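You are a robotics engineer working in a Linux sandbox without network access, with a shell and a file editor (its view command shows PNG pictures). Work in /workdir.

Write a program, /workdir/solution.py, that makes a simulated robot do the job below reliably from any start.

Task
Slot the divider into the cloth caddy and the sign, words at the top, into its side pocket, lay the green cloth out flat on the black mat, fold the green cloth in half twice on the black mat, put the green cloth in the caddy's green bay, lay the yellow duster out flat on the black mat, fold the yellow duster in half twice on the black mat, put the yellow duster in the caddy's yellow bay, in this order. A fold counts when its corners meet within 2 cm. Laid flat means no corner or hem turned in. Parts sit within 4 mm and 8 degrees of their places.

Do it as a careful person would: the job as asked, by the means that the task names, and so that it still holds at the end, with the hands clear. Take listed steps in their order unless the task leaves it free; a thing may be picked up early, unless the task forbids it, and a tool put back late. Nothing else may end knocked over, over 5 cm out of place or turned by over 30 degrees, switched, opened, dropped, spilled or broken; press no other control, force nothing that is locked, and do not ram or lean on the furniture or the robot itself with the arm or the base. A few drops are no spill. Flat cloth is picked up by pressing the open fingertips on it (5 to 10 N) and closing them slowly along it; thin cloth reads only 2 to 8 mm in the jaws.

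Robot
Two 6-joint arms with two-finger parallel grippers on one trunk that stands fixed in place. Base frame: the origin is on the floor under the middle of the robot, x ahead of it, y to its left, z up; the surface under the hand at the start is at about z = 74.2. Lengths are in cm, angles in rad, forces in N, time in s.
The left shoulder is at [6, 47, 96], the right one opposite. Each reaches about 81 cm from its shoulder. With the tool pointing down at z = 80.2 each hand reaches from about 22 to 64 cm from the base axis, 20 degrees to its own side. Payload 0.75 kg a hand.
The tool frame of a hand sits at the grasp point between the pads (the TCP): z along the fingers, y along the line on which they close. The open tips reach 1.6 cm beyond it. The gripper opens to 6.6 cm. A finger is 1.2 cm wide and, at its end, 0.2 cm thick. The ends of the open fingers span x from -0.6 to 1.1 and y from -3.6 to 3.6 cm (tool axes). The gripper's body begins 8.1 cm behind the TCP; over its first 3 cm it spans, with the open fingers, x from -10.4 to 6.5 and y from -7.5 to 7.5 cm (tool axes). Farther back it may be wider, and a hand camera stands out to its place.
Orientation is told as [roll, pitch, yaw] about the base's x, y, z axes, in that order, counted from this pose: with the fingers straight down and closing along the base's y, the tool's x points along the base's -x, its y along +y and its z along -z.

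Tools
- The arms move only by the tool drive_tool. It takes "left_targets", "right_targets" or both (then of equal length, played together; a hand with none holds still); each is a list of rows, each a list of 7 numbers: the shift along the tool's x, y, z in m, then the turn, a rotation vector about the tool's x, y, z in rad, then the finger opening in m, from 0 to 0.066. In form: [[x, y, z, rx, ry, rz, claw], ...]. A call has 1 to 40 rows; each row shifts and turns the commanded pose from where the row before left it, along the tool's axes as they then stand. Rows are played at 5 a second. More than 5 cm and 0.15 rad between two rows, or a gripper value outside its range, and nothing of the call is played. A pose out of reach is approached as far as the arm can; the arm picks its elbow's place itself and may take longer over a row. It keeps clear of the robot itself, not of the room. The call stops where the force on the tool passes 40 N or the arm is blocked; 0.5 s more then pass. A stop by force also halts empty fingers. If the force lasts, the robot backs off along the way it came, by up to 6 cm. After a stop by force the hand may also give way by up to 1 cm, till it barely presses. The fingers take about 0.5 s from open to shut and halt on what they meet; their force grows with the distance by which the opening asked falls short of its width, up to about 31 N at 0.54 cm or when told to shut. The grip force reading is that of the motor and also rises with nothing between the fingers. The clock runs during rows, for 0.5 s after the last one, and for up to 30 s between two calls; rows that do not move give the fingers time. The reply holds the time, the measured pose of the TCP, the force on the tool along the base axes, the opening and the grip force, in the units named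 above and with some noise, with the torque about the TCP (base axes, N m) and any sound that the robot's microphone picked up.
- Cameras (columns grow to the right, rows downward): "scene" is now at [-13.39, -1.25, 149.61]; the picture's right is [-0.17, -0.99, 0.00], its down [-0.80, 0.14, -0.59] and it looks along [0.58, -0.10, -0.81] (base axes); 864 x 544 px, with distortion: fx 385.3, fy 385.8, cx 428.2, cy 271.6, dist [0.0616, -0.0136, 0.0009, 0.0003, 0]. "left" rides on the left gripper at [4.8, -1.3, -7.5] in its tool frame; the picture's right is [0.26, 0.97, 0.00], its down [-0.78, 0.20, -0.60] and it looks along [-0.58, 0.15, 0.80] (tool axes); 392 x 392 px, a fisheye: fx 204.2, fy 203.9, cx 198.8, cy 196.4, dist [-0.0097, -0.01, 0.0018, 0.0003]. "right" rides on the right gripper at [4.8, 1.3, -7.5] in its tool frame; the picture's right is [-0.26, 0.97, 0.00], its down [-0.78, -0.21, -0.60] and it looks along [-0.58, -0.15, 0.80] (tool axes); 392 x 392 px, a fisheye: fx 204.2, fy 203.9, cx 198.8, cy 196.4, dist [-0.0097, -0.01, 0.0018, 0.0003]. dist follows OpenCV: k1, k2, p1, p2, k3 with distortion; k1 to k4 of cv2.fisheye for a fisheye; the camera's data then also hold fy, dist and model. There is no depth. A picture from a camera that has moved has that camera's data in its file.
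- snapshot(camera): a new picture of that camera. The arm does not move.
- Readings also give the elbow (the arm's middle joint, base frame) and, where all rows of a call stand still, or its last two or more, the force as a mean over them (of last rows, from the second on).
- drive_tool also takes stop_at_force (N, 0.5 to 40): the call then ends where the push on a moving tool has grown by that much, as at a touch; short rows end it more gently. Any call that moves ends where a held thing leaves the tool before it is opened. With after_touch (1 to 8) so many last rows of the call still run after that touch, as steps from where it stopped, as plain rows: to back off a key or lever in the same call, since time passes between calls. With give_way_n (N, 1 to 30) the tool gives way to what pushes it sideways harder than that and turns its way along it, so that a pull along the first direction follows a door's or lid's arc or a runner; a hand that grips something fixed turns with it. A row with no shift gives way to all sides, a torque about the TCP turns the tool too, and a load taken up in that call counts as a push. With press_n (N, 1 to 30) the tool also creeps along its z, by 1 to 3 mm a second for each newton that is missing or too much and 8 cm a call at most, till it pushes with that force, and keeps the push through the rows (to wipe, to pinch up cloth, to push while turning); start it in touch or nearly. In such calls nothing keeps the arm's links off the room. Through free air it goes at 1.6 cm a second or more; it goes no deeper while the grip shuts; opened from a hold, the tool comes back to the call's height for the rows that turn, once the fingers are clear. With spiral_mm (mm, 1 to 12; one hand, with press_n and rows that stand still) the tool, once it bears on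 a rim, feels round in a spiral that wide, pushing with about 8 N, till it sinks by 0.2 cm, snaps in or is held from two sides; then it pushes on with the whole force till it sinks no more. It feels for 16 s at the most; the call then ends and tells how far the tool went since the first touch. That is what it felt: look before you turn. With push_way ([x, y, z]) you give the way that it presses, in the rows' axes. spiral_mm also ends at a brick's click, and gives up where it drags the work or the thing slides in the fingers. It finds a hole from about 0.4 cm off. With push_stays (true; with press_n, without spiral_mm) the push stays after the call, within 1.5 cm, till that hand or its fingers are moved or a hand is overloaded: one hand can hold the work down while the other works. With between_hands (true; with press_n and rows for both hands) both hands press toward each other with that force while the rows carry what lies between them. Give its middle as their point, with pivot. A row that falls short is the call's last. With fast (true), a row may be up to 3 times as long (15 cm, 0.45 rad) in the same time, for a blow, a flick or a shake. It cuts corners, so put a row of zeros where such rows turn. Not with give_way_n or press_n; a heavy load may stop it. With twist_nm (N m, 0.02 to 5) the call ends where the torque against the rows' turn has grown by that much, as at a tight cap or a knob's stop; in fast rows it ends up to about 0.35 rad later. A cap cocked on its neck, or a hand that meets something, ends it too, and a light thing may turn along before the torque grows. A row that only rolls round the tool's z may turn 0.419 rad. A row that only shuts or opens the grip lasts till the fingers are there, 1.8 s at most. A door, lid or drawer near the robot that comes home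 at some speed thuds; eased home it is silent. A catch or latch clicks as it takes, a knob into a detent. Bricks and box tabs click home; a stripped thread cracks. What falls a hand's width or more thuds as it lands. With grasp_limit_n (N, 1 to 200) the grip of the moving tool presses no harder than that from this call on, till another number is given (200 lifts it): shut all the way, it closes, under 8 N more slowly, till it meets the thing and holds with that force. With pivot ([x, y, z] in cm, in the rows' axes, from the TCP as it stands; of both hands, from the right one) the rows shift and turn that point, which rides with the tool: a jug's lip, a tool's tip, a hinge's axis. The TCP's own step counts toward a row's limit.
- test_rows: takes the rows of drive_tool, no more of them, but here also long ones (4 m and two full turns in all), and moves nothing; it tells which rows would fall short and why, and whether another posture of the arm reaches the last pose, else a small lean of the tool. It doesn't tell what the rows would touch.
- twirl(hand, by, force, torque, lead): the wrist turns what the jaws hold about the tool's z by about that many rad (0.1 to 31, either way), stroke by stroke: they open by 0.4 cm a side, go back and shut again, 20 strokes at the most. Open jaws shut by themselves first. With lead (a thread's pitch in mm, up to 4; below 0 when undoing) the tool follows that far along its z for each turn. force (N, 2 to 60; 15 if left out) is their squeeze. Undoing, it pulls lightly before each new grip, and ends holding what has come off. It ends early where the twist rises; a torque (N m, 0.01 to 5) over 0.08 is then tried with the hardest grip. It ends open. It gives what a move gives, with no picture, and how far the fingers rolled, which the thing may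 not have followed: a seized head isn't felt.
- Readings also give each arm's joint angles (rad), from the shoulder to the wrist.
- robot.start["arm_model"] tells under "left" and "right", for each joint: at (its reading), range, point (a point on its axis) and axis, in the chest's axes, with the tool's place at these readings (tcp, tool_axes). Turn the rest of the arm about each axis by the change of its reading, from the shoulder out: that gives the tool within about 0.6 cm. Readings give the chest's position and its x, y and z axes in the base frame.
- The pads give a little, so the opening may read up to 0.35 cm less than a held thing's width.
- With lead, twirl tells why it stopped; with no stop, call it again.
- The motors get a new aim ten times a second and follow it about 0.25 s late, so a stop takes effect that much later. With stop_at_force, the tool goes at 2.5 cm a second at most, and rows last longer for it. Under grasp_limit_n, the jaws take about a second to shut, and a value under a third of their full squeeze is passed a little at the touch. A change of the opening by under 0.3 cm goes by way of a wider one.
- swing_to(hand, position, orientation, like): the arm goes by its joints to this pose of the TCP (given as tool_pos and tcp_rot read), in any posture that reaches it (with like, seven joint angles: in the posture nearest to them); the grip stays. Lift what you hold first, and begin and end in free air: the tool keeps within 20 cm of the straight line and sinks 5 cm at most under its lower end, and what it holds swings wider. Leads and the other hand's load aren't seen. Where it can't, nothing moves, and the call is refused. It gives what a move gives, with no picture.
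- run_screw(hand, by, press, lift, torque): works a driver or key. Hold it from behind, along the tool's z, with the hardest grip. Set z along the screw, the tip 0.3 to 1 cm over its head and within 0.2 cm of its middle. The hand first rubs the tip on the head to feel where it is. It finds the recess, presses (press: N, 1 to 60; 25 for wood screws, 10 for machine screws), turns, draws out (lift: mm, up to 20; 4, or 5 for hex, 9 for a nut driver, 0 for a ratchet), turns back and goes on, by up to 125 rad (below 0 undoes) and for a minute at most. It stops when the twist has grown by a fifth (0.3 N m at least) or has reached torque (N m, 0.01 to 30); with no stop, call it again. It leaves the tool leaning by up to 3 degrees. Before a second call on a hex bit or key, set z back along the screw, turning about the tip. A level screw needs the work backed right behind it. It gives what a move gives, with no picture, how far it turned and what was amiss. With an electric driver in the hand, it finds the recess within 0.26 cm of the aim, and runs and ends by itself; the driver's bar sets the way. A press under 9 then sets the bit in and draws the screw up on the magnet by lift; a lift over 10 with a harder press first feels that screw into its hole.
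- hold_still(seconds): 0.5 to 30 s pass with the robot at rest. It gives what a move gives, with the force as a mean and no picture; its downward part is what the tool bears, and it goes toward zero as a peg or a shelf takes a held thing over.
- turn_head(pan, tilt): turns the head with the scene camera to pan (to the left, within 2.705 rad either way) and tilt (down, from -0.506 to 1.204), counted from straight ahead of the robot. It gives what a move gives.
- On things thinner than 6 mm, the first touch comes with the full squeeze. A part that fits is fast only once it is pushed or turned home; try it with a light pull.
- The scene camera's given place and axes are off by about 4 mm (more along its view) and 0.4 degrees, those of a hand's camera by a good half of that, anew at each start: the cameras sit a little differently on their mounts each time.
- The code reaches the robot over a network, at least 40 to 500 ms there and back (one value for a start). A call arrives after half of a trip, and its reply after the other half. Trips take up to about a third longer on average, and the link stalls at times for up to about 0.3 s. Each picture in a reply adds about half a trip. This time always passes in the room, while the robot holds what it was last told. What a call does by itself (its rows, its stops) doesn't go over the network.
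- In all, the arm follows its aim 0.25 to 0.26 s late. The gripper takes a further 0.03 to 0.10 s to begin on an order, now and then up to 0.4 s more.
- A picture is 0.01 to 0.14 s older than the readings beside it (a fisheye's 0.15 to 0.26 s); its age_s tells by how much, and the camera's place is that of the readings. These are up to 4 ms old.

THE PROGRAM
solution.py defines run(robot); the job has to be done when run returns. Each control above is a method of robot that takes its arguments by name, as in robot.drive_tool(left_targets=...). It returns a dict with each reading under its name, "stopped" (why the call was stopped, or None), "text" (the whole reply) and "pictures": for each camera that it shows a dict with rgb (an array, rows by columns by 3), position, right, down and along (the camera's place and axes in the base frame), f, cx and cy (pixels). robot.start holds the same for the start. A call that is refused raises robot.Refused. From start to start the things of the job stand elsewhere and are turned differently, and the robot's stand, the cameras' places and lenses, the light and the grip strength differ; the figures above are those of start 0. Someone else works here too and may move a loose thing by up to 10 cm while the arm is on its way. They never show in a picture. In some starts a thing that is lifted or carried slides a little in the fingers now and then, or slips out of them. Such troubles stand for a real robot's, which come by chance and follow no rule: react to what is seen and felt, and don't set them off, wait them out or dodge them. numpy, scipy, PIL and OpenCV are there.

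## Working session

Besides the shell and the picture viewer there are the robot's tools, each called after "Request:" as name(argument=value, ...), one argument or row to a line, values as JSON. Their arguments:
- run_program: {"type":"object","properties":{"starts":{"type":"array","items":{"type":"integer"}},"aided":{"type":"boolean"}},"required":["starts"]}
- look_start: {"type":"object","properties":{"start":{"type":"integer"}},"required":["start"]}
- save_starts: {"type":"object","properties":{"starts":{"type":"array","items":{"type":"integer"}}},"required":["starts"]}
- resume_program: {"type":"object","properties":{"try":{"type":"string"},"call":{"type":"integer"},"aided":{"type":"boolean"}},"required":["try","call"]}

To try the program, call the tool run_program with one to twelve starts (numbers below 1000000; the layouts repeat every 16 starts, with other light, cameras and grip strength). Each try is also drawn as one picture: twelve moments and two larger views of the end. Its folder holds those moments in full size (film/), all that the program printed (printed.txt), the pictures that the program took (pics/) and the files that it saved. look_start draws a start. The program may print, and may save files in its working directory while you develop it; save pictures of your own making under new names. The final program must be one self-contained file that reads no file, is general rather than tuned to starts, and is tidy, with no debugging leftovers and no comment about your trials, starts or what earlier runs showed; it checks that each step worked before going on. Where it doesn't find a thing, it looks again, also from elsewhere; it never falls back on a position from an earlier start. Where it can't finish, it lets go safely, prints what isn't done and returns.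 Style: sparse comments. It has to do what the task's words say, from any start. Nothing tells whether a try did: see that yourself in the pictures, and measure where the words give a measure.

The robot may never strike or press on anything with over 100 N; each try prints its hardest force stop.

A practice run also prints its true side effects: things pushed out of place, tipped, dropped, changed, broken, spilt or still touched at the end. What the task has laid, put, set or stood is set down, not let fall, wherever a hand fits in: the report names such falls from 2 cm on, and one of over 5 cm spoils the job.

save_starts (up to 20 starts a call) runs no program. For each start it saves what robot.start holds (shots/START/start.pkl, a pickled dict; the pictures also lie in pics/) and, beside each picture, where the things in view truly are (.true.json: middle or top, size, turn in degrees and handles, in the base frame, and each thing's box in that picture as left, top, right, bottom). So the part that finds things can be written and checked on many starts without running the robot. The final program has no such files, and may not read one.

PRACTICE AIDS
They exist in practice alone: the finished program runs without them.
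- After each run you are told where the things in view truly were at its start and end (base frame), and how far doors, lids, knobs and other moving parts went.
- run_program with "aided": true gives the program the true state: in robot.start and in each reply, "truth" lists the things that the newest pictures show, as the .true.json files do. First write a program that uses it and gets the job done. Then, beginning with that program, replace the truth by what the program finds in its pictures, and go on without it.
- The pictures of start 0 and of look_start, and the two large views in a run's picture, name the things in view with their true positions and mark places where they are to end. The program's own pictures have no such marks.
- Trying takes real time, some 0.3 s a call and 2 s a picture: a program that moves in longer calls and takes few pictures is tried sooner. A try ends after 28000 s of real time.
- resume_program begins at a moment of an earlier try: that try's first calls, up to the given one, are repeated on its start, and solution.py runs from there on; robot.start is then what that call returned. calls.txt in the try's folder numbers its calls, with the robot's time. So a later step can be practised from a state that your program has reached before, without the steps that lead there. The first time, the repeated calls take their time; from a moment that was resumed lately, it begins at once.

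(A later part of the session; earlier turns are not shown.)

```bash
cd /workdir; cat src/e_plates.py
```

```text
class Plate:
    """A rigid slab; its frame is centred, with x along its width, y through it and z up."""

    def __init__(self, name, size, colour, seat, mouth, holds):
        self.name, self.size, self.colour = name, np.array(size), colour
        self.seat, self.mouth, self.holds = seat, mouth, holds
        self.corners = np.array([[x, y, z] for x in (-1, 1) for y in (-1, 1) for z in (-1, 1)]) * self.size / 2
        self.pose = None

    def edges(self, pose, eye, step=0.4):
        return Edges.silhouette(np.zeros(3), self.size, pose.inverse() @ eye, self.colour, ANY ^ self.colour, step)

    def distance(self, points, pose=None):
        return box_distance(points, self.pose if pose is None else pose, self.size)

    def outline(self, view, pose):
        mask = np.zeros(view.classes.shape, np.uint8)
        pixels = view.project(pose @ self.edges(pose, view.pos, 0.6).points)
        cv2.fillConvexPoly(mask, cv2.convexHull(np.round(np.clip(pixels, -2000, 2000) * 8).astype(np.int32)), 1, shift=3)
        return mask > 0

    def refine(self, view, pose, freedom, spread, reaches):
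        """Fits the outline with the pose free to move by the twists in freedom."""
        def placed(x):
            return pose.twisted(x @ freedom)

        x, fitted, _ = fit_edges(view, lambda x: self.edges(placed(x), view.pos),
                                 lambda x: lambda p: view.project(placed(x) @ p), np.zeros(len(spread)), spread, reaches)
        return placed(x), fitted

    def match(self, view, pose, mask, known):
        drawn = self.outline(view, pose) & known
        return (drawn & mask).sum() / max((drawn | mask).sum(), 1)


def box_distance(points, pose, size):
    beyond = np.abs(pose.inverse() @ points) - np.asarray(size) / 2
    return float((np.linalg.norm(np.maximum(beyond, 0), axis=-1) + np.minimum(beyond.max(-1), 0)).min())


ON_TABLE = np.eye(6)[[0, 1, 5]]
STANDING, ON_SIDE, LYING = np.eye(3), turn([0, np.pi / 2, 0]), turn([np.pi / 2, 0, 0])


class Fitter:
    """Puts the divider and the sign in their places."""

    def __init__(self, world):
        self.world, self.rig = world, world.rig
        self.divider = Plate("divider", (17.8, 1.2, 5.0), RED, level((0, 0), 2.7, np.pi / 2), 3.8, (-3.2, -4.2, -5.2))
        self.sign = Plate("sign", (5.0, 1.2, 7.0), WHITE, level((0, -10.32), 3.7, 0.0), 2.8, (0.0, -0.8))
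        self.plates = (self.divider, self.sign)

    def find(self, plate, view):
        """The plate at rest on the table, or None."""
        world = self.world
        mask = view.classes == plate.colour
        if plate.colour == WHITE:
            tray = world.caddy @ Pose([0, -1, 1.8])
            mask &= ~Plate("caddy", np.add(TRAY_SIZE, (1.5, 3.5, 0.5)), WHITE, None, 0, ()).outline(view, tray)
            mask = morph(morph(mask, cv2.MORPH_OPEN, 1), cv2.MORPH_CLOSE, 2)
        hiding = RED | GREEN | YELLOW if plate.colour == WHITE else WHITE | GREEN | YELLOW
        best = 0.55, None
        for blob in blobs(mask, 40):
            middle = view.on_plane(np.argwhere(blob)[:, ::-1].mean(0), SURFACE + 2.5)
            if world.plan.value(world.table, middle) < 0.5 or blob.sum() > 150 * (view.focal[0] / norm(middle - view.pos)) ** 2:
                continue
            if plate.colour == RED:
                blob = mask & (ndi.distance_transform_edt(~blob) < 7 * view.focal[0] / norm(middle - view.pos))
            known = blob | ((view.classes > 0) & ((view.classes & hiding) == 0))
            pixels = np.argwhere(blob)[:, ::-1]
            for rest in (STANDING, LYING, ON_SIDE)[:3 if plate is self.sign else 2]:
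                z = SURFACE + np.abs(rest[2] @ plate.size) / 2
                spots = view.on_plane(pixels[::max(1, len(pixels) // 300)], z)
                centre = cv2.minAreaRect(spots[:, :2].astype(np.float32))[0]
                guesses = [Pose(at(centre, z), turn(UP * yaw) @ rest) for yaw in np.arange(0, np.pi, np.pi / 18)]
                if plate.pose is not None and abs(abs(plate.pose.axes[2] @ rest[2]) - 1) < 0.01:
                    guesses.append(plate.pose)
                guesses.sort(key=lambda g: -plate.match(view, g, blob, known))
                for guess in guesses[:3]:
                    pose, _ = plate.refine(view, guess, ON_TABLE, [3, 3, 0.3], (12, 6, 3, 2))
                    score = plate.match(view, pose, blob, known) + 0.03 * (rest is STANDING)
                    if score > best[0]:
                        best = score, pose
        return best[1]

    def look(self):
        view = self.world.overview()
        self.world.track_caddy(view)
        for plate in self.plates:
            plate.pose = self.seated(plate, view) or self.find(plate, view)
        self.cloths = self.world.plan.classes(view, SURFACE + 1) & (GREEN | YELLOW) > 0
        self.cloths &= ~self.world.plan.fill(rectangle(self.world.caddy, TRAY_SIZE, 2))

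    def seated(self, plate, view):
        """The plate's pose if it stands at or just above its seat."""
        seat = self.world.caddy @ plate.seat
        for rise in (0.0, 1.5, 3.0):
            pose, _ = plate.refine(view, seat.raised(rise), np.eye(6), [0.15, 0.15, 2, 0.1, 0.1, 0.02], (5, 3, 2))
            drawn = plate.outline(view, pose)
            if (view.classes[drawn] == plate.colour).mean() > 0.8:
                return pose
        return None

    def clearance(self, arm, pose, plate):
        points = pose @ arm.body(pose.grip)
        gaps = [other.distance(points) for other in self.plates if other is not plate and other.pose is not None]
        return min(gaps + [box_distance(points, self.world.caddy @ Pose([0, -1, 1.8]), np.add(TRAY_SIZE, (0, 2, 0)))])

    def grasps(self, arm, plate, pose):
        """Ways of taking a standing plate by its top edge, the best first."""
        found = []
        top = pose.pos[2] + np.abs(pose.axes[2] @ plate.size) / 2
        for yaw in angle_of(left_of(pose.axes[:, 1])) + np.array([0, np.pi]):
            outward = np.sign(left_of(heading(yaw)) @ heading(arm.bearing(pose.pos)))
            for hold, lean, cant in product(plate.holds, np.arange(0, 0.65, 0.1), (0, 0.1, 0.2, 0.3, 0.4)):
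                axes = hand_axes(yaw, lean, cant * outward)
                grasp = Pose(at(pose.pos[:2] + hold * heading(yaw), top - 0.7), axes, 3.6)
                if arm.reaches(grasp, slack=0.4) and arm.reaches(grasp.raised(5), slack=0.1):
                    gap = min(self.clearance(arm, grasp.raised(z), plate) for z in (0, 2, 4))
                    if gap > 0.3:
                        cost = lean + 3 * cant + 0.15 * abs(hold) + 0.3 * abs(arm.roll(grasp)) + max(1.5 - gap, 0)
                        found.append((cost, grasp))
        return [grasp for _, grasp in sorted(found, key=lambda f: f[0])]

    def approach(self, arm, pose):
        here = arm.goal
        height = max(pose.pos[2], SURFACE + 14)
        path = [pose]
        if norm((here.pos - pose.pos)[:2]) > 4:
            over = pose.raised(height - pose.pos[2])
            while not arm.reaches(over) and norm(over.pos - pose.pos) < 20:
                over = over.shifted(unit(at(arm.shoulder - pose.pos, 0.0)))
            path = [here.raised(max(height - here.pos[2], 0))] * int(here.pos[2] < height - 1) + [over, pose]
        self.rig.move({arm: path})

    def pick(self, arm, plate):
        """Takes the plate and lifts it a little; gives its pose in the hand, or None."""
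        rig = self.rig
        for _ in range(3):
            grasps = self.grasps(arm, plate, plate.pose)
            if not grasps:
                return None
            self.approach(arm, grasps[0].raised(5))
            rig.settle(arm)
            view = self.world.close_up(arm)
            expected, plate.pose = plate.pose, self.find(plate, view)
            if plate.pose is None or abs(plate.pose.axes[2, 1]) > 0.5:
                return None
            if norm(plate.pose.pos - expected.pos) < 1.0 and abs(plate.pose.axes[:, 1] @ expected.axes[:, 1]) > 0.99:
                break
        grasps = self.grasps(arm, plate, plate.pose)
        if not grasps:
            return None
        grasp = grasps[0].twisted(view.tool.twist_to(arm.pose))
        rig.move({arm: [grasp.raised(4), grasp]}, 8)
        rig.settle(arm, within=0.15)
        rig.grip({arm: 1.9})
        rig.grip({arm: 0.0}, 4, rest=2)
        if not self.holding(arm):
            rig.grip({arm: 3.6})
            rig.move({arm: arm.goal.raised(5)})
            return None
        held = arm.pose.inverse() @ plate.pose
        # the pads square the plate up
        square = turn(np.cross(held.axes[:, 1], [0, np.sign(held.axes[1, 1]), 0]))
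        held = Pose(square @ held.pos * [1, 0, 1], square @ held.axes)
        rig.move({arm: arm.goal.raised(1.5)}, 6)
        return self.in_hand(arm, plate, held)[0]

    def holding(self, arm):
        return 0.6 < arm.width < 1.6

    def in_hand(self, arm, plate, held):
        """The plate's pose in the hand as the hand's camera shows it, and that picture."""
        if not self.holding(arm):
            return None, None
        view = self.world.close_up(arm, learn=False)
        freedom = np.kron(np.eye(2), view.tool.axes.T)
        pose = view.tool @ held
        freedom[3:, :3] = np.cross(view.tool.axes.T, pose.pos - view.tool.pos)
        pose, fitted = plate.refine(view, pose, freedom, [1.5, 0.3, 1.5, 0.03, 0.3, 0.03], (24, 16, 8, 4, 2, 2))
        return view.tool.inverse() @ pose, view

    def upright(self, arm, held, pose):
        """Tool pose that puts the held plate at pose, whichever face is to the front."""
        poses = [(pose @ Pose(np.zeros(3), turn(UP * half)) @ held.inverse()).opened(0.0) for half in (0, np.pi)]
        return min(poses, key=lambda p: abs(arm.roll(p)) + 3 * max(-arm.slack(p), 0))

    def carry(self, arm, plate, held, target):
        """Lifts the plate over what is in its way and brings it above target."""
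        here = arm.goal
        bottom = lambda tool: (tool @ held @ plate.corners)[:, 2].min()
        height = SURFACE + (8.2 if plate is self.divider else 6.5)
        up = here.raised(max(height - bottom(here), 0))
        while not arm.reaches(up) and norm(up.pos - here.pos) < 14:
            up = up.shifted(0.5 * unit(at(arm.shoulder - here.pos, 0.0)))
        return self.rig.move({arm: [up, target.raised(max(height - bottom(target), 0)), target]}, (10, 15, 8))

    def insert(self, plate, held):
        rig, arm, world = self.rig, self.rig.right, self.world
        seat = world.caddy @ plate.seat
        depth = plate.mouth - TRAY_FLOOR
        beside = seat.shifted(world.caddy.axes @ [0, -5 * (plate is self.sign), depth + 2.2])
        self.carry(arm, plate, held, self.upright(arm, held, beside))
        for attempt in range(5):
            held, view = self.in_hand(arm, plate, held)
            if held is None:
                return False
            rig.move({arm: self.upright(arm, held, seat.raised(depth + 1.6))}, 6)
            view = world.close_up(arm, learn=False)
            target = self.upright(arm, held, seat).twisted(view.tool.twist_to(arm.pose))
            rig.move({arm: target.raised(depth + 0.7)}, 3)
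            rig.settle(arm, within=0.08, angle=0.007, rounds=6, weights=(1, 1, 0.2))
            P('   miss',arm.pose.twist_to(target.raised(depth+.7))*[1,1,1,57,57,57])
            rig.move({arm: target.raised(depth - 1.2)}, 2.5, stop_at_force=7)
            P('   down',arm.pose.twist_to(target)*[1,1,1,57,57,57],depth,rig.reply['stopped'],arm.force)
            if arm.pose.pos[2] - target.pos[2] > depth - 0.7:
                rig.press({arm: [arm.aim] * 4}, 5)
            if arm.pose.pos[2] - target.pos[2] > depth - 0.7:
                rig.press({arm: [arm.aim] * 5}, 8, spiral_mm=5)
                P('   spiral',arm.pose.twist_to(target)*[1,1,1,57,57,57],rig.reply['text'].split('\n')[-2:])
            if 0.15 < arm.pose.pos[2] - target.pos[2] < depth - 0.7:
                rig.press({arm: [arm.aim] * 12}, 7)
                P('   press',arm.pose.twist_to(target)*[1,1,1,57,57,57],arm.force)
            if arm.pose.pos[2] - target.pos[2] < 0.6:
                rig.grip({arm: 2.6}, 4)
                rig.move({arm: arm.goal.raised(7)}, 10)
                return True
            rig.move({arm: [arm.goal.raised(target.pos[2] + depth + 2.2 - arm.goal.pos[2]), self.upright(arm, held, beside)]}, 6)
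        return False

    def hand_across(self, plate):
        """The left hand stands the plate where the right one can take it."""
        rig, arm, world = self.rig, self.rig.left, self.world
        held = self.pick(arm, plate)
        if held is not None:
            free = world.plan.distance(self.cloths)
            places = []
            for x in np.arange(-13, 8, 2.5):
                for y in np.arange(-9, 10, 3.0):
                    for yaw in np.radians([70, 90, 110]):
                        place = world.mat @ level((x, y), plate.size[2] / 2, yaw)
                        tool = self.upright(arm, held, place)
                        line = place @ np.outer(np.linspace(-0.5, 0.5, 9), [plate.size[0], 0, 0])
                        gaps = [p.distance(line) for p in self.plates if p is not plate and p.pose is not None]
                        gap = min(gaps + [world.plan.value(free, line).min(), 2 * self.clearance(arm, tool.opened(3.6), plate)])
                        if gap > 2 and arm.reaches(tool, tool.raised(6)):
                            places.append((norm(place.pos - rig.right.shoulder) + 2 * max(6 - gap, 0), place, tool))
            places = (p for p in sorted(places, key=lambda p: p[0]) if self.grasps(rig.right, plate, p[1]))
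            _, place, tool = next(places, (0, plate.pose, self.upright(arm, held, plate.pose)))
            self.carry(arm, plate, held, tool.raised(2))
            held = self.in_hand(arm, plate, held)[0]
            if held is not None:
                self.set_down(arm, self.upright(arm, held, place))
        rig.park(arm)

    def set_down(self, arm, tool):
        rig = self.rig
        rig.move({arm: tool.raised(1.2)}, 6)
        rig.settle(arm)
        rig.move({arm: tool.raised(-0.7)}, 2.5, stop_at_force=6)
        rig.grip({arm: 3.2}, 3)
        rig.move({arm: arm.goal.raised(5)}, 8)

    def place(self, plate):
        rig = self.rig
        for _ in range(6):
            self.look()
            P(plate.name, None if plate.pose is None else (plate.pose.pos, np.degrees(plate.pose.yaw), plate.pose.axes[2]))
            if plate.pose is None:
                continue
            if norm(plate.pose.pos - (self.world.caddy @ plate.seat).pos) < 0.5:
                return
            if not self.grasps(rig.right, plate, plate.pose):
                self.hand_across(plate)
                continue
            held = self.pick(rig.right, plate)
            if held is not None:
                self.insert(plate, held)
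            rig.park()
        raise Trouble(f"the {plate.name} is not in its place")
```

```bash
cd /workdir; cat src/f_outline.py src/g_hands.py
```

```text
class Corner:
    """A convex point of an outline, with the directions of the edges that leave it."""

    def __init__(self, outline, index):
        self.index = index
        lines, bend = [], 0.0
        for way in (1, -1):
            points = outline.stretch(index + 3 * way, index + 15 * way)
            middle = points.mean(0)
            _, spread, axes = np.linalg.svd(points - middle)
            lines.append((middle, axes[0] * np.sign(axes[0] @ (points[-1] - points[0]))))
            bend += spread[1] / np.sqrt(len(points))
        (a, self.ahead), (b, self.behind) = lines
        self.angle = float(np.arccos(np.clip(self.ahead @ self.behind, -1, 1)))
        self.xy = outline.points[index]
        meet = a + self.ahead * np.linalg.lstsq(np.c_[self.ahead, -self.behind], b - a, rcond=None)[0][0]
        blunt = norm(meet - self.xy)
        if blunt < 0.8:
            self.xy = meet
        self.inward = unit(self.ahead + self.behind)
        self.quality = float(np.exp(-((self.angle - np.pi / 2) / 0.4) ** 2 - (blunt / 0.9) ** 2 - (bend / 0.25) ** 2))
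        self.sharpness = float(np.clip((2.2 - outline.wedge(index)) / 0.8, 0, 1))


class Outline:
    """A cloth seen from above; its points run anticlockwise, a grid step apart."""

    def __init__(self, plan, mask):
        self.plan, self.mask = plan, mask
        self.area = mask.sum() * plan.step ** 2
        self.centre = plan.xy[mask].mean(0)
        self.field = plan.distance(~mask) - plan.distance(mask)
        rim = max(cv2.findContours(mask.astype(np.uint8), cv2.RETR_EXTERNAL, cv2.CHAIN_APPROX_NONE)[0], key=len)
        points = ndi.gaussian_filter1d(plan.low + rim[:, 0, ::-1] * plan.step, 1.0, axis=0, mode="wrap")
        if cv2.contourArea(points.astype(np.float32), True) < 0:
            points = points[::-1]
        points = np.vstack([points, points[:1]])
        way = np.r_[0, np.cumsum(np.linalg.norm(np.diff(points, axis=0), axis=1))]
        self.points = np.stack([np.interp(np.arange(0, way[-1], plan.step), way, p) for p in points.T], 1)
        into, onward = self.points - np.roll(self.points, 8, 0), np.roll(self.points, -8, 0) - self.points
        turning = wrap(np.arctan2(onward[:, 1], onward[:, 0]) - np.arctan2(into[:, 1], into[:, 0]))
        peaks = (turning == ndi.maximum_filter1d(turning, 15, mode="wrap")) & (turning > 0.45)
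        self.corners = [Corner(self, int(k)) for k in np.flatnonzero(peaks)]

    def stretch(self, first, last):
        way = 1 if last >= first else -1
        return self.points[np.arange(first, last + way, way) % len(self.points)]

    def wedge(self, index):
        a, tip, b = self.points[(index + np.array([-8, 0, 8])) % len(self.points)]
        return float(np.arccos(np.clip(unit(a - tip) @ unit(b - tip), -1, 1)))

    def corner_near(self, xy, within=3.0):
        near = [c for c in self.corners if norm(c.xy - xy) < within]
        return min(near, key=lambda c: norm(c.xy - xy) - 2 * c.sharpness, default=None)

    def between(self, a, b):
        return self.stretch(a.index, a.index + (b.index - a.index) % len(self.points))

    def inside(self, xy):
        """Distance from the rim, negative outside."""
        return self.plan.value(self.field, xy, -9.0)

    def rim(self, xy, inward):
        """Where a line coming inward past xy first meets the cloth."""
        line = xy + np.outer(np.arange(-3.5, 4, 0.1), inward)
        depth = self.inside(line)
        enters = np.flatnonzero((depth[:-1] <= 0) & (depth[1:] > 0))
        return line[enters[0]] + 0.05 * inward if len(enters) else None


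def cloth_share(view, colour):
    """For each pixel, how much of it the cloth covers; NaN where the fingers hide the view."""
    rgb = view.rgb.astype(np.float32) * (TABLE_COLOUR / view.balance).astype(np.float32)
    rough = view.classes == colour
    core, rest = morph(rough, cv2.MORPH_ERODE, 1), ~morph(rough, cv2.MORPH_DILATE, 1) & (view.classes > 0)

    def nearby(where):
        weight = cv2.GaussianBlur(where.astype(np.float32), (0, 0), 1.5)[..., None]
        return cv2.GaussianBlur(rgb * where[..., None], (0, 0), 1.5) / np.maximum(weight, 1e-4), weight[..., 0] > 0.01

    (cloth, has_cloth), (ground, has_ground) = nearby(core), nearby(rest)
    share = ((rgb - ground) * (cloth - ground)).sum(-1) / np.maximum(((cloth - ground) ** 2).sum(-1), 1)
    share = np.where(has_cloth & has_ground & ~core & ~rest, np.clip(share, 0, 1), rough)
    return np.where(view.classes > 0, share, np.nan).astype(np.float32)


BITE = 2.7
PINCH_OPENING = 4.5
HOVER = 5.0


class Pinch:
    """One fingertip on the cloth, bite inside the point rim of its edge, and the other beside that edge."""

    def __init__(self, arm, rim, inward, along, bite, pose, cost):
        self.arm, self.rim, self.inward, self.along, self.pose, self.cost = arm, rim, inward, along, pose, cost
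        self.spot = rim + bite * inward
        self.body = pose @ arm.body(pose.grip)


def gap(a, b):
    return float(np.sqrt(((a[:, None] - b[None]) ** 2).sum(-1).min()))


class Hands:
    """Seeing, pinching and letting go of cloth."""

    def __init__(self, world):
        self.world, self.rig = world, world.rig
        self.held, self.missed = {}, []

    def seen(self, view, colour, plan, z=SURFACE + 0.15):
        return sample(cloth_share(view, colour), view.project(at(plan.xy, z)), np.nan)

    def outline(self, colour, z=SURFACE + 0.15):
        """The cloth outside the caddy, or None."""
        world, plan = self.world, self.world.plan
        view = world.overview()
        mask = (self.seen(view, colour, plan, z) > 0.45) & ~plan.fill(rectangle(world.caddy, TRAY_SIZE))
        for blob in blobs(morph(mask, cv2.MORPH_CLOSE, 1), 900):
            if world.table[blob].mean() > 0.5:
                return Outline(plan, ndi.binary_fill_holes(blob))
        return None

    def room(self, points):
        """Clearance of a hand from the caddy, from what stands in it and from the wall."""
        world = self.world
        tray = box_distance(points, world.caddy @ Pose([0, 0, 1.8]), TRAY_SIZE)
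        fitted = box_distance(points, world.caddy @ Pose([0, -1, 3.6]), (5.5, 20.5, 7.6))
        return min(tray, fitted, world.mat.pos[0] + 30 - points[:, 0].max())

    def pinches(self, arm, outline, point, along, inward, offsets=(1.5, 2.2, 3.0, 4.0, 5.0), skews=(0, 0.2, -0.2, 0.4, -0.4),
                bite=BITE, opening=PINCH_OPENING, step=0.0):
        """Ways of pinching the edge that leaves point in the direction along, the best first."""
        found = []
        for skew in skews:
            across = heading(angle_of(inward) + skew)
            for offset in offsets:
                rim = outline.rim(point + offset * along, across)
                if rim is not None and outline.inside(rim + bite * across) > 1.0:
                    break
            else:
                continue
            tip = at(rim + (bite - opening / 2) * across, SURFACE + step / 2)
            for flip in (0, np.pi):
                yaw, count = angle_of(along) + skew + flip, 0
                for lean in (0.1, 0.0, 0.2, -0.1, 0.3, -0.2, 0.4, -0.3, 0.5, -0.4, 0.6, -0.5):
                    pose = tips_at(tip, hand_axes(yaw, lean, step / opening * (left_of(heading(yaw)) @ across)), opening)
                    if count < 4 and arm.reaches(pose.raised(-0.7), pose, slack=0.4) and arm.reaches(pose.raised(HOVER + 1)):
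                        cost = abs(lean - 0.05) + 2 * abs(skew) + 0.3 * abs(offset - offsets[0]) + 0.1 * flip + 0.1 * abs(arm.roll(pose))
                        cost += sum(norm(rim - spot) < 3 for spot in self.missed)
                        pinch = Pinch(arm, rim, across, heading(yaw - flip), bite, pose, cost)
                        if self.room(pinch.body) > 0.8:
                            found.append(pinch)
                            count += 1
        other = self.rig.other(arm)
        if other in self.held:
            body = other.goal @ other.body(0.0)
            found = [p for p in found if gap(p.body, body) > 3.5]
        return sorted(found, key=lambda p: p.cost)

    def at_corner(self, arm, outline, corner, ahead, **options):
        along = corner.ahead if ahead else corner.behind
        return self.pinches(arm, outline, corner.xy, along, left_of(along) * (1 if ahead else -1), **options)

    @staticmethod
    def together(first, second):
        pairs = sorted(product(first[:12], second[:12]), key=lambda p: p[0].cost + p[1].cost)
        return next((list(p) for p in pairs if gap(p[0].body, p[1].body) > 3.0), None)

    def hover(self, poses, height=SURFACE + 12):
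        """Brings hands to poses by a way above the things on the table."""
        paths = {}
        for arm, pose in poses.items():
            here = arm.goal
            far = norm((here.pos - pose.pos)[:2]) > 3 or abs(wrap(here.facing - pose.facing)) > 0.5
            ends = [p.raised(far * max(height - p.tip[2], 0)) for p in (here.opened(arm.aim.grip), pose)]
            paths[arm] = [p if arm.reaches(p) else arm.reaching(p.tip, p.facing, grip=p.grip) for p in ends] + [pose]
        self.rig.move(paths, 24, rest=1)

    def locate(self, arm, outline, colour, point):
        """How far the hand's picture puts the outline near point from where it is expected; None if it is not there."""
        view = self.world.close_up(arm, learn=False)
        own = view.tool.twist_to(arm.pose)[:2]
        patch = Plan(point - 5.5, point + 5.5, 0.25)
        share = self.seen(view, colour, patch)
        known = np.isfinite(share) & (np.linalg.norm(patch.xy - point, axis=-1) < 5.5)
        if known.sum() < 200:
            return own
        shifts = np.array(list(product(np.arange(-2.4, 2.5, 0.15), repeat=2)))
        expected = np.clip(0.5 + 3 * outline.inside(patch.xy[known] - shifts[:, None]), 0, 1)
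        misfit = np.abs(expected - share[known]).mean(1) + 0.008 * (shifts ** 2).sum(1)
        shift = shifts[misfit.argmin()]
        P('   locate',arm.name,shift,own,view.fitted,round(misfit.min(),3),known.sum()); DBG_aim(view,point,outline,shift)
        return shift + own if misfit.min() < 0.2 and norm(shift) < 2.0 else None

    def take(self, pinches, outline, colour):
        """Makes the pinches; True if all of them hold."""
        rig, arms = self.rig, [p.arm for p in pinches]
        self.hover({p.arm: p.pose.raised(HOVER) for p in pinches})
        for p in pinches:
            shift = self.locate(p.arm, outline, colour, p.rim)
            if shift is None:
                self.missed.append(p.rim)
                return False
            p.pose = p.pose.shifted(at(shift, 0.0))
        rig.move({p.arm: p.pose.raised(1.3) for p in pinches}, 10, rest=1)
        rig.settle(*arms, within=0.15, rounds=2, weights=(1, 1, 0.4))
        rig.move({p.arm: p.pose.raised(-0.4) for p in pinches}, 4)
        for p in pinches:
            p.miss = (p.arm.pose.tip - p.pose.tip)[:2]
            p.spot = p.spot + p.miss
        self.close(arms)
        for p in pinches:
            P('   pinched',p.arm.name,p.arm.width,'at',p.rim,'miss',p.miss,p.arm.pose.tip-p.pose.tip,p.arm.force,ROBOT[0].time)
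            self.held[p.arm] = p
        rig.move({arm: arm.pose.raised(2.5, 0.0) for arm in arms}, 8)
        self.missed = [] if self.still_held() else self.missed + [p.rim for p in pinches if p.arm not in self.held]
        return not self.missed

    def close(self, arms, force=6):
        rows = {}
        for arm in arms:
            grips = np.r_[[arm.aim.grip] * 2, np.linspace(arm.aim.grip, 0, 10)[1:], 0, 0]
            rows[arm] = [arm.aim.shifted(arm.aim.axes[:, 0] * 0.012 * (k % 2), g) for k, g in enumerate(grips)]
        self.rig.press(rows, force)

    def still_held(self):
        lost = [arm for arm in self.held if arm.width < 0.06]
        for arm in lost:
            del self.held[arm]
        return not lost

    def let_go(self, *arms):
        """Lowers the fingertips to the surface, opens them and lifts them away."""
        rig = self.rig
        if arms:
            rig.move({arm: arm.goal.raised(SURFACE + 0.5 - arm.goal.tip[2]) for arm in arms}, 8)
            rig.move({arm: [arm.goal.raised(0.1, 4.5), arm.goal.raised(6, 4.5)] for arm in arms}, 10, grip_speed=5)
        for arm in arms:
            self.held.pop(arm, None)

    def stand_by(self):
        """Takes the free hands out of the head's view of the mat."""
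        poses = {}
        for arm in self.rig.arms:
            pose = tips_at(np.array([self.world.mat.pos[0] - 11, arm.side * 36, SURFACE + 19]), hand_axes(-arm.side * 1.0), PINCH_OPENING)
            if arm not in self.held and norm(arm.goal.pos - pose.pos) > 3:
                poses[arm] = pose
        if poses:
            self.hover(poses)
```

```bash
cd /workdir; cat src/h_spread.py src/i_fold.py
```

```text
class Spreader:
    """Opens a cloth out: what trails when it is drawn over the mat is always one of its corners or hems."""

    def __init__(self, hands, colour, side):
        self.hands, self.world, self.rig = hands, hands.world, hands.rig
        self.colour, self.side = colour, side
        mat = self.world.mat.pos
        self.near = mat[0] - MAT_SIZE[0] / 2 + 1.5
        spare = (MAT_SIZE[1] - side) / 2 - 1.5
        self.middle = mat[1] + np.clip(-mat[1], -spare, spare)

    def look(self):
        self.hands.stand_by()
        outline = self.hands.outline(self.colour)
        DBG_look(self,outline)
        return outline

    def square(self, outline):
        """The four corners, anticlockwise from the near right one, if the cloth lies flat."""
        corners = sorted(outline.corners, key=lambda c: -c.quality)[:4]
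        if len(corners) < 4 or corners[3].quality < 0.2 or outline.area < 0.93 * self.side ** 2:
            return None
        corners.sort(key=lambda c: angle_of(c.xy - outline.centre))
        for a, b in zip(corners, corners[1:] + corners[:1]):
            if abs(norm(a.xy - b.xy) - self.side + 0.3) > 1.3 or self.bulge(outline, a, b) > 1.3:
                return None
        return corners

    @staticmethod
    def bulge(outline, a, b):
        return np.abs((outline.between(a, b) - a.xy) @ left_of(unit(b.xy - a.xy))).max()

    def hems(self, outline):
        """Pairs of corners that seem to be the ends of one hem, the likeliest first."""
        found = []
        for a, b in product(outline.corners, repeat=2):
            length = norm(a.xy - b.xy) / self.side
            if 0.72 < length < 1.07 and len(outline.between(a, b)) * outline.plan.step < 1.25 * length * self.side:
                trailing = left_of(unit(b.xy - a.xy))[0]
                score = a.quality + b.quality + 0.3 * trailing - 3 * max(0.97 - length, 0) - 0.15 * self.bulge(outline, a, b)
                if trailing > -0.5 or not self.hands.held:
                    found.append((score, a, b))
        return sorted(found, key=lambda f: -f[0])

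    def hem_pinches(self, outline, a, b):
        hands, rig = self.hands, self.rig
        held, hands.held = hands.held, {}
        left, right = (a, b) if a.xy[1] > b.xy[1] else (b, a)
        pair = hands.together(hands.at_corner(rig.left, outline, left, left is a), hands.at_corner(rig.right, outline, right, right is a))
        hands.held = held
        return pair

    def tip_pinch(self, arm, outline, depth, partner=None):
        """A pinch at the corner that lies farthest by the measure depth."""
        farthest = max(depth(c.xy) for c in outline.corners)
        found = []
        for corner in outline.corners:
            # seen from the head, raised folds look like corners on the far side
            hidden = max(-corner.inward @ unit(corner.xy), 0) * (outline.area < 0.4 * self.side ** 2 and partner is None)
            cost = 0.4 * (farthest - depth(corner.xy)) - corner.sharpness + hidden + self.rng.uniform(0, 0.2)
            for ahead in (True, False) if cost < 2 else ():
                for pinch in self.hands.at_corner(arm, outline, corner, ahead)[:1]:
                    towards = 0 if partner is None else pinch.along @ unit(partner - pinch.rim)
                    found.append((cost + 0.6 * pinch.cost - 0.5 * towards, pinch))
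        return min(found, key=lambda f: f[0])[1] if found else None

    rng = np.random.default_rng(0)

    def trail(self, arm):
        """One hand lets the cloth hang free and draws it out along the table."""
        here, x = arm.goal, self.near + 5.5
        first = max(self.world.mat.pos[1] - 12, -12)
        top = self.side * 1.41
        tips = [at(here.tip + 0.15 * (np.array([x, first, 0]) - here.tip), SURFACE + 16),
                at(here.tip + 0.5 * (np.array([x, first, 0]) - here.tip), SURFACE + top - 5)]
        tips += [np.array([x, first + y, SURFACE + z]) for y, z in ((0, top), (14, top - 14), (28, 12), (38, 4), (44, 2))]
        path = [arm.reaching(tips[0], here.facing)] + [arm.reaching(tip, min(arm.bearing(tip), -0.9), 0.15) for tip in tips[1:]]
        self.rig.move({arm: path[:3]}, 20, rest=4)
        DBG_hang(self)
        self.rig.move({arm: path[3:]}, 20)
        return self.hands.still_held()

    def pair(self, middle, span, angle=np.pi / 2, facings=(-np.pi / 2, np.pi / 2), leans=(0.15, 0.15)):
        reach = at(heading(angle), 0.0) * span / 2
        extra = max(24 - span, 0) * 0.045
        return [arm.reaching(middle + arm.side * reach, facing, lean + extra, grip=0.0)
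                for arm, facing, lean in zip(self.rig.arms, facings, leans)]

    def go(self, pairs, speed, **options):
        return self.rig.move(dict(zip(self.rig.arms, zip(*pairs))), speed, **options)

    def span(self):
        return norm(self.rig.left.pose.tip - self.rig.right.pose.tip)

    def spread(self):
        """Both hands let the cloth hang free, pull it taut and draw it onto the mat."""
        rig, hands = self.rig, self.hands
        a, b = rig.left.goal.tip, rig.right.goal.tip
        span, angle = norm(a - b) - 0.3, angle_of(a - b)
        hang = np.array([self.near - 2.5, self.middle, SURFACE + self.side + 3])
        facings = np.array([arm.goal.facing for arm in rig.arms])
        # each hand turns its edge of the cloth towards the other hand
        turns = np.array([wrap(-arm.side * np.pi / 2 - angle_of(hands.held[arm].along)) for arm in rig.arms])
        for k, arm in enumerate(rig.arms):
            end = wrap(facings[k] + turns[k] - arm.bearing(hang))
            turns[k] = end - wrap(facings[k] - arm.bearing(arm.goal.pos)) + arm.bearing(hang) - arm.bearing(arm.goal.pos)
        ends = facings + turns
        leans = [0.15 * np.cos(e + arm.side * np.pi / 2) for arm, e in zip(rig.arms, ends)]
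        start = (a + b) / 2
        pairs = [self.pair(at(start + (hang - start) * share, start[2] + (hang[2] - start[2]) * rise), span,
                           angle + (np.pi / 2 - angle) * share, facings + turns * share, leans)
                 for share, rise in ((0.08, 0.25), (0.3, 0.55), (0.55, 0.8), (0.8, 0.95), (1, 1))]
        self.go(pairs, 20)
        while hands.still_held() and span < 1.41 * self.side - 2:
            span += 2.0
            self.go([self.pair(hang, span, facings=ends, leans=leans)], 8, rest=1)
            P('   span',span,self.span(),rig.left.force,rig.right.force)
            if span - self.span() > 0.8:
                break
        DBG_hang(self)
        if len(hands.held) < 2:
            return None
        span = self.span() - 0.7
        drop = np.interp(span, [self.side - 2, 1.41 * self.side - 5], [self.side - BITE, 0.71 * self.side])
        end = self.near + self.side - BITE
        way = [(hang[0], drop + 2), (hang[0] + 0.33 * drop, 0.65 * drop), (hang[0] + 0.68 * drop, 0.32 * drop), (end - 4, 3.5), (end, 1.2)]
        pairs = [self.pair(np.array([x, self.middle, SURFACE + z]), span, facings=ends, leans=leans) for x, z in way]
        self.go(pairs[:1], 12, rest=2)
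        self.go(pairs[1:], (24, 24, 20, 10))
        return span if hands.still_held() else None

    def lay_flat(self):
        hands, rig = self.hands, self.rig
        for _ in range(9):
            outline = self.look()
            held = list(hands.held)
            if not held and self.square(outline):
                return outline
            pinches = None
            if outline.area > 0.5 * self.side ** 2 and len(held) != 1:
                for score, a, b in self.hems(outline)[:2]:
                    P('   hem',round(score,2),a.xy,b.xy)
                    pinches = pinches or (self.hem_pinches(outline, a, b) if score > 0.3 else None)
            if pinches:
                hands.let_go(*held)
                if hands.take(pinches, outline, self.colour):
                    self.spread()
                hands.let_go(*hands.held)
                continue
            if len(held) == 2:
                hands.let_go(held[0])
                keeper, depth = held[1], lambda xy: -xy[0]
            elif held:
                keeper, depth = held[0], lambda xy: norm(xy - held[0].goal.tip[:2])
            if held:
                pinch = self.tip_pinch(rig.other(keeper), outline, depth, keeper.goal.tip[:2])
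                if pinch is None:
                    hands.let_go(keeper)
                elif hands.take([pinch], outline, self.colour) and self.spread() is None:
                    hands.let_go(*hands.held)
            else:
                pinch = self.tip_pinch(rig.left, outline, lambda xy: 0.0)
                if pinch and hands.take([pinch], outline, self.colour):
                    self.trail(rig.left)
        raise Trouble("not flat")


class Folder:
    """Folds a flat cloth towards the robot, then across, and lays it in its bay."""

    def __init__(self, spreader):
        self.spreader, self.hands, self.world, self.rig = spreader, spreader.hands, spreader.world, spreader.rig
        self.colour, self.side = spreader.colour, spreader.side

    def targets(self, expected):
        """The outline while the cloth is held, and its corners near the expected places."""
        outline = self.hands.outline(self.colour)
        corners = [outline and outline.corner_near(xy, 4.0) for xy in expected]
        P('   targets',expected,[c and c.xy for c in corners])
        return outline, corners if all(corners) else None

    def arc(self, arm, end, facing, height):
        """The way of a held hem over the cloth, ending above end."""
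        here = arm.goal
        forward = unit(end - here.tip[:2])
        cant = -0.45 * np.sign(forward @ left_of(heading(facing)))
        turning = wrap(facing - here.facing)
        return [arm.reaching(at(here.tip[:2] + (end - here.tip[:2]) * share, SURFACE + z), here.facing + turning * share, 0.1,
                             cant * tilt, grip=0.0, slack=1.0)
                for share, z, tilt in ((0.25, 0.85 * height, 0.2), (0.55, height, 0.6), (0.8, 0.75 * height, 0.9), (0.97, 3.5, 1))]

    def lay_down(self, ends, height):
        rig = self.rig
        poses = {arm: tips_at(at(end, SURFACE + height), arm.goal.axes, 0.0) for arm, end in ends.items()}
        rig.move(poses, 6, rest=1)
        rig.settle(*poses, within=0.12, rounds=3, weights=(1, 1, 0.5))
        P('   laid',[(a.pose.tip-p.tip,a.width) for a,p in poses.items()])
        self.release(poses)

    def release(self, poses, opening=3.0):
        """Opens the hands without lowering a fingertip and draws them back along the fingers."""
        paths = {}
        for arm, pose in poses.items():
            opened = pose.raised(0.15 + abs(pose.axes[2, 1]) * opening / 2, opening)
            paths[arm] = [opened, opened.shifted(-3 * pose.axes[:, 2]), opened.shifted(-4 * pose.axes[:, 2] + 2.5 * UP, opening + 1.5)]
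        self.rig.move(paths, 8, grip_speed=4)
        self.hands.held.clear()

    def fold_towards(self, outline, corners):
        hands, rig = self.hands, self.rig
        near_right, far_right, far_left, near_left = corners
        pinches = self.spreader.hem_pinches(outline, far_right, far_left)
        if not pinches or not hands.take(pinches, outline, self.colour):
            return False
        drag = -2.0 * pinches[0].inward
        outline, targets = self.targets([near_left.xy + drag, near_right.xy + drag])
        if not targets:
            return False
        across = unit(targets[0].xy - targets[1].xy)
        forward, ends, paths = left_of(across), {}, {}
        for pinch, source, target in zip(pinches, (far_left, far_right), targets):
            arm, hem = pinch.arm, unit(far_left.xy - far_right.xy)
            spot = pinch.spot - source.xy
            ends[arm] = target.xy + across * (spot @ hem) - forward * (spot @ left_of(hem))
            paths[arm] = self.arc(arm, ends[arm], wrap(angle_of(across) + angle_of(hem) - pinch.pose.facing), 8.5)
        rig.move(paths, 12, rest=1)
        if not hands.still_held():
            return False
        for arm, target in zip(rig.arms, targets):
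            shift = hands.locate(arm, outline, self.colour, target.xy)
            ends[arm] = ends[arm] + (0 if shift is None else shift)
        DBG_state(self,'over',False)
        self.lay_down(ends, 1.1)
        for a in rig.arms: DBG_hand(self,a,'f1'+a.name)
        return True

    def box(self, outline):
        """The corners nearest to those of the outline's bounding box, anticlockwise from the near right one."""
        points = cv2.boxPoints(cv2.minAreaRect(outline.points.astype(np.float32)))
        corners = [outline.corner_near(p, 4.0) for p in sorted(points, key=lambda p: angle_of(p - outline.centre))]
        return corners if all(corners) else None

    def fold_across(self, outline):
        hands, rig = self.hands, self.rig
        corners = self.box(outline)
        if not corners:
            return False
        for arm in sorted(rig.arms, key=lambda a: -a.side * outline.centre[1]):
            source, target = ([c.xy for c in pair] for pair in (corners[:2], corners[:1:-1])[::-int(arm.side)])
            hem = unit(source[1] - source[0])
            pinches = hands.pinches(arm, outline, source[0], hem, -arm.side * left_of(hem), (X['off'],), (0,), X['bite'], X['bite'] + 1.8, 0.5)
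            if pinches:
                break
        else:
            return False
        pinch = pinches[0]
        if not hands.take([pinch], outline, self.colour):
            return False
        spot = pinch.spot - source[0]
        pull = 0.0
        while pull < 6 and not arm.reaches(tips_at(at(target[0] + X['off'] * hem - (4 + pull) * pinch.inward, SURFACE + 3), hand_axes(0, 0.1, 0.2 * arm.side)), slack=1):
            pull += 1.0
        if pull:
            rig.move({arm: arm.goal.shifted(at(-pull * pinch.inward, 0.0))}, 6)
        outline, targets = self.targets([xy - (1.2 + pull) * pinch.inward for xy in target])
        if not targets:
            return False
        edge = unit(targets[1].xy - targets[0].xy)
        forward = -arm.side * left_of(edge)
        end = targets[0].xy + edge * (spot @ hem) - forward * (spot @ pinch.inward)
        P('   pull',pull,'end',end,spot)
        rig.move({arm: self.arc(arm, end, wrap(angle_of(edge) + angle_of(hem) - pinch.pose.facing), X['h'])}, 12, rest=1)
        if not hands.still_held():
            return False
        view = self.world.close_up(arm, learn=False)
        DBG_aim(view,end,outline,0*end); P('   own',view.fitted,view.tool.twist_to(arm.pose)[:3]); DBG_state(self,'over',False)
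        self.lay_down({arm: end + view.tool.twist_to(arm.pose)[:2]}, 1.6)
        DBG_hand(self,arm,'f2'+arm.name)
        return -int(arm.side)

    def stow(self, outline, side):
        """side is 1 if the loose corners lie on the left."""
        hands, rig, arm = self.hands, self.rig, self.rig.right
        corners = self.box(outline)
        if not corners:
            return False
        a, b = [corners[3].xy, corners[0].xy][::side]
        hem = unit(b - a)
        pinches = hands.pinches(arm, outline, a, hem, side * left_of(hem), (X['soff'],), (0,), X['sbite'], X['sbite'] + 1.8, X['step'])
        if not pinches or not hands.take(pinches[:1], outline, self.colour):
            return False
        pinch, here = pinches[0], arm.goal
        bay = self.world.caddy @ Pose([BAY_OFFSET[self.colour], 0, TRAY_FLOOR])
        facing = wrap(pinch.pose.facing + bay.yaw - np.pi / 2 - angle_of(pinch.inward))
        length = self.side / 2 - X['sbite'] + 0.5
        aside = side * (norm(b - a) / 2 - X['soff'])
        lift = [arm.reaching(here.tip + at(pinch.inward * d, z), here.facing, 0.1, grip=0.0) for d, z in ((3, 6), (7, 12), (8, 18))]
        way = [arm.reaching(bay @ [aside, y - self.side / 4, z], facing, 0.1, grip=0.0)
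               for y, z in ((1.0, 21), (0.5, length + 2.5), (0.4 * length, 0.85 * length), (0.8 * length, 0.5 * length), (length, 1.6))]
        rig.move({arm: lift + way[:1]}, 12, rest=3)
        DBG_state(self,'hang')
        if not hands.still_held():
            return False
        rig.move({arm: way[1:]}, 8, rest=1)
        DBG_state(self,'in'); DBG_hand(self,arm,'in')
        rig.move({arm: [arm.goal.raised(0.2, 3.0), arm.goal.raised(8, 3.0)]}, 8, grip_speed=4)
        hands.held.clear()
        DBG_hand(self,arm,'stow')
        return True
```

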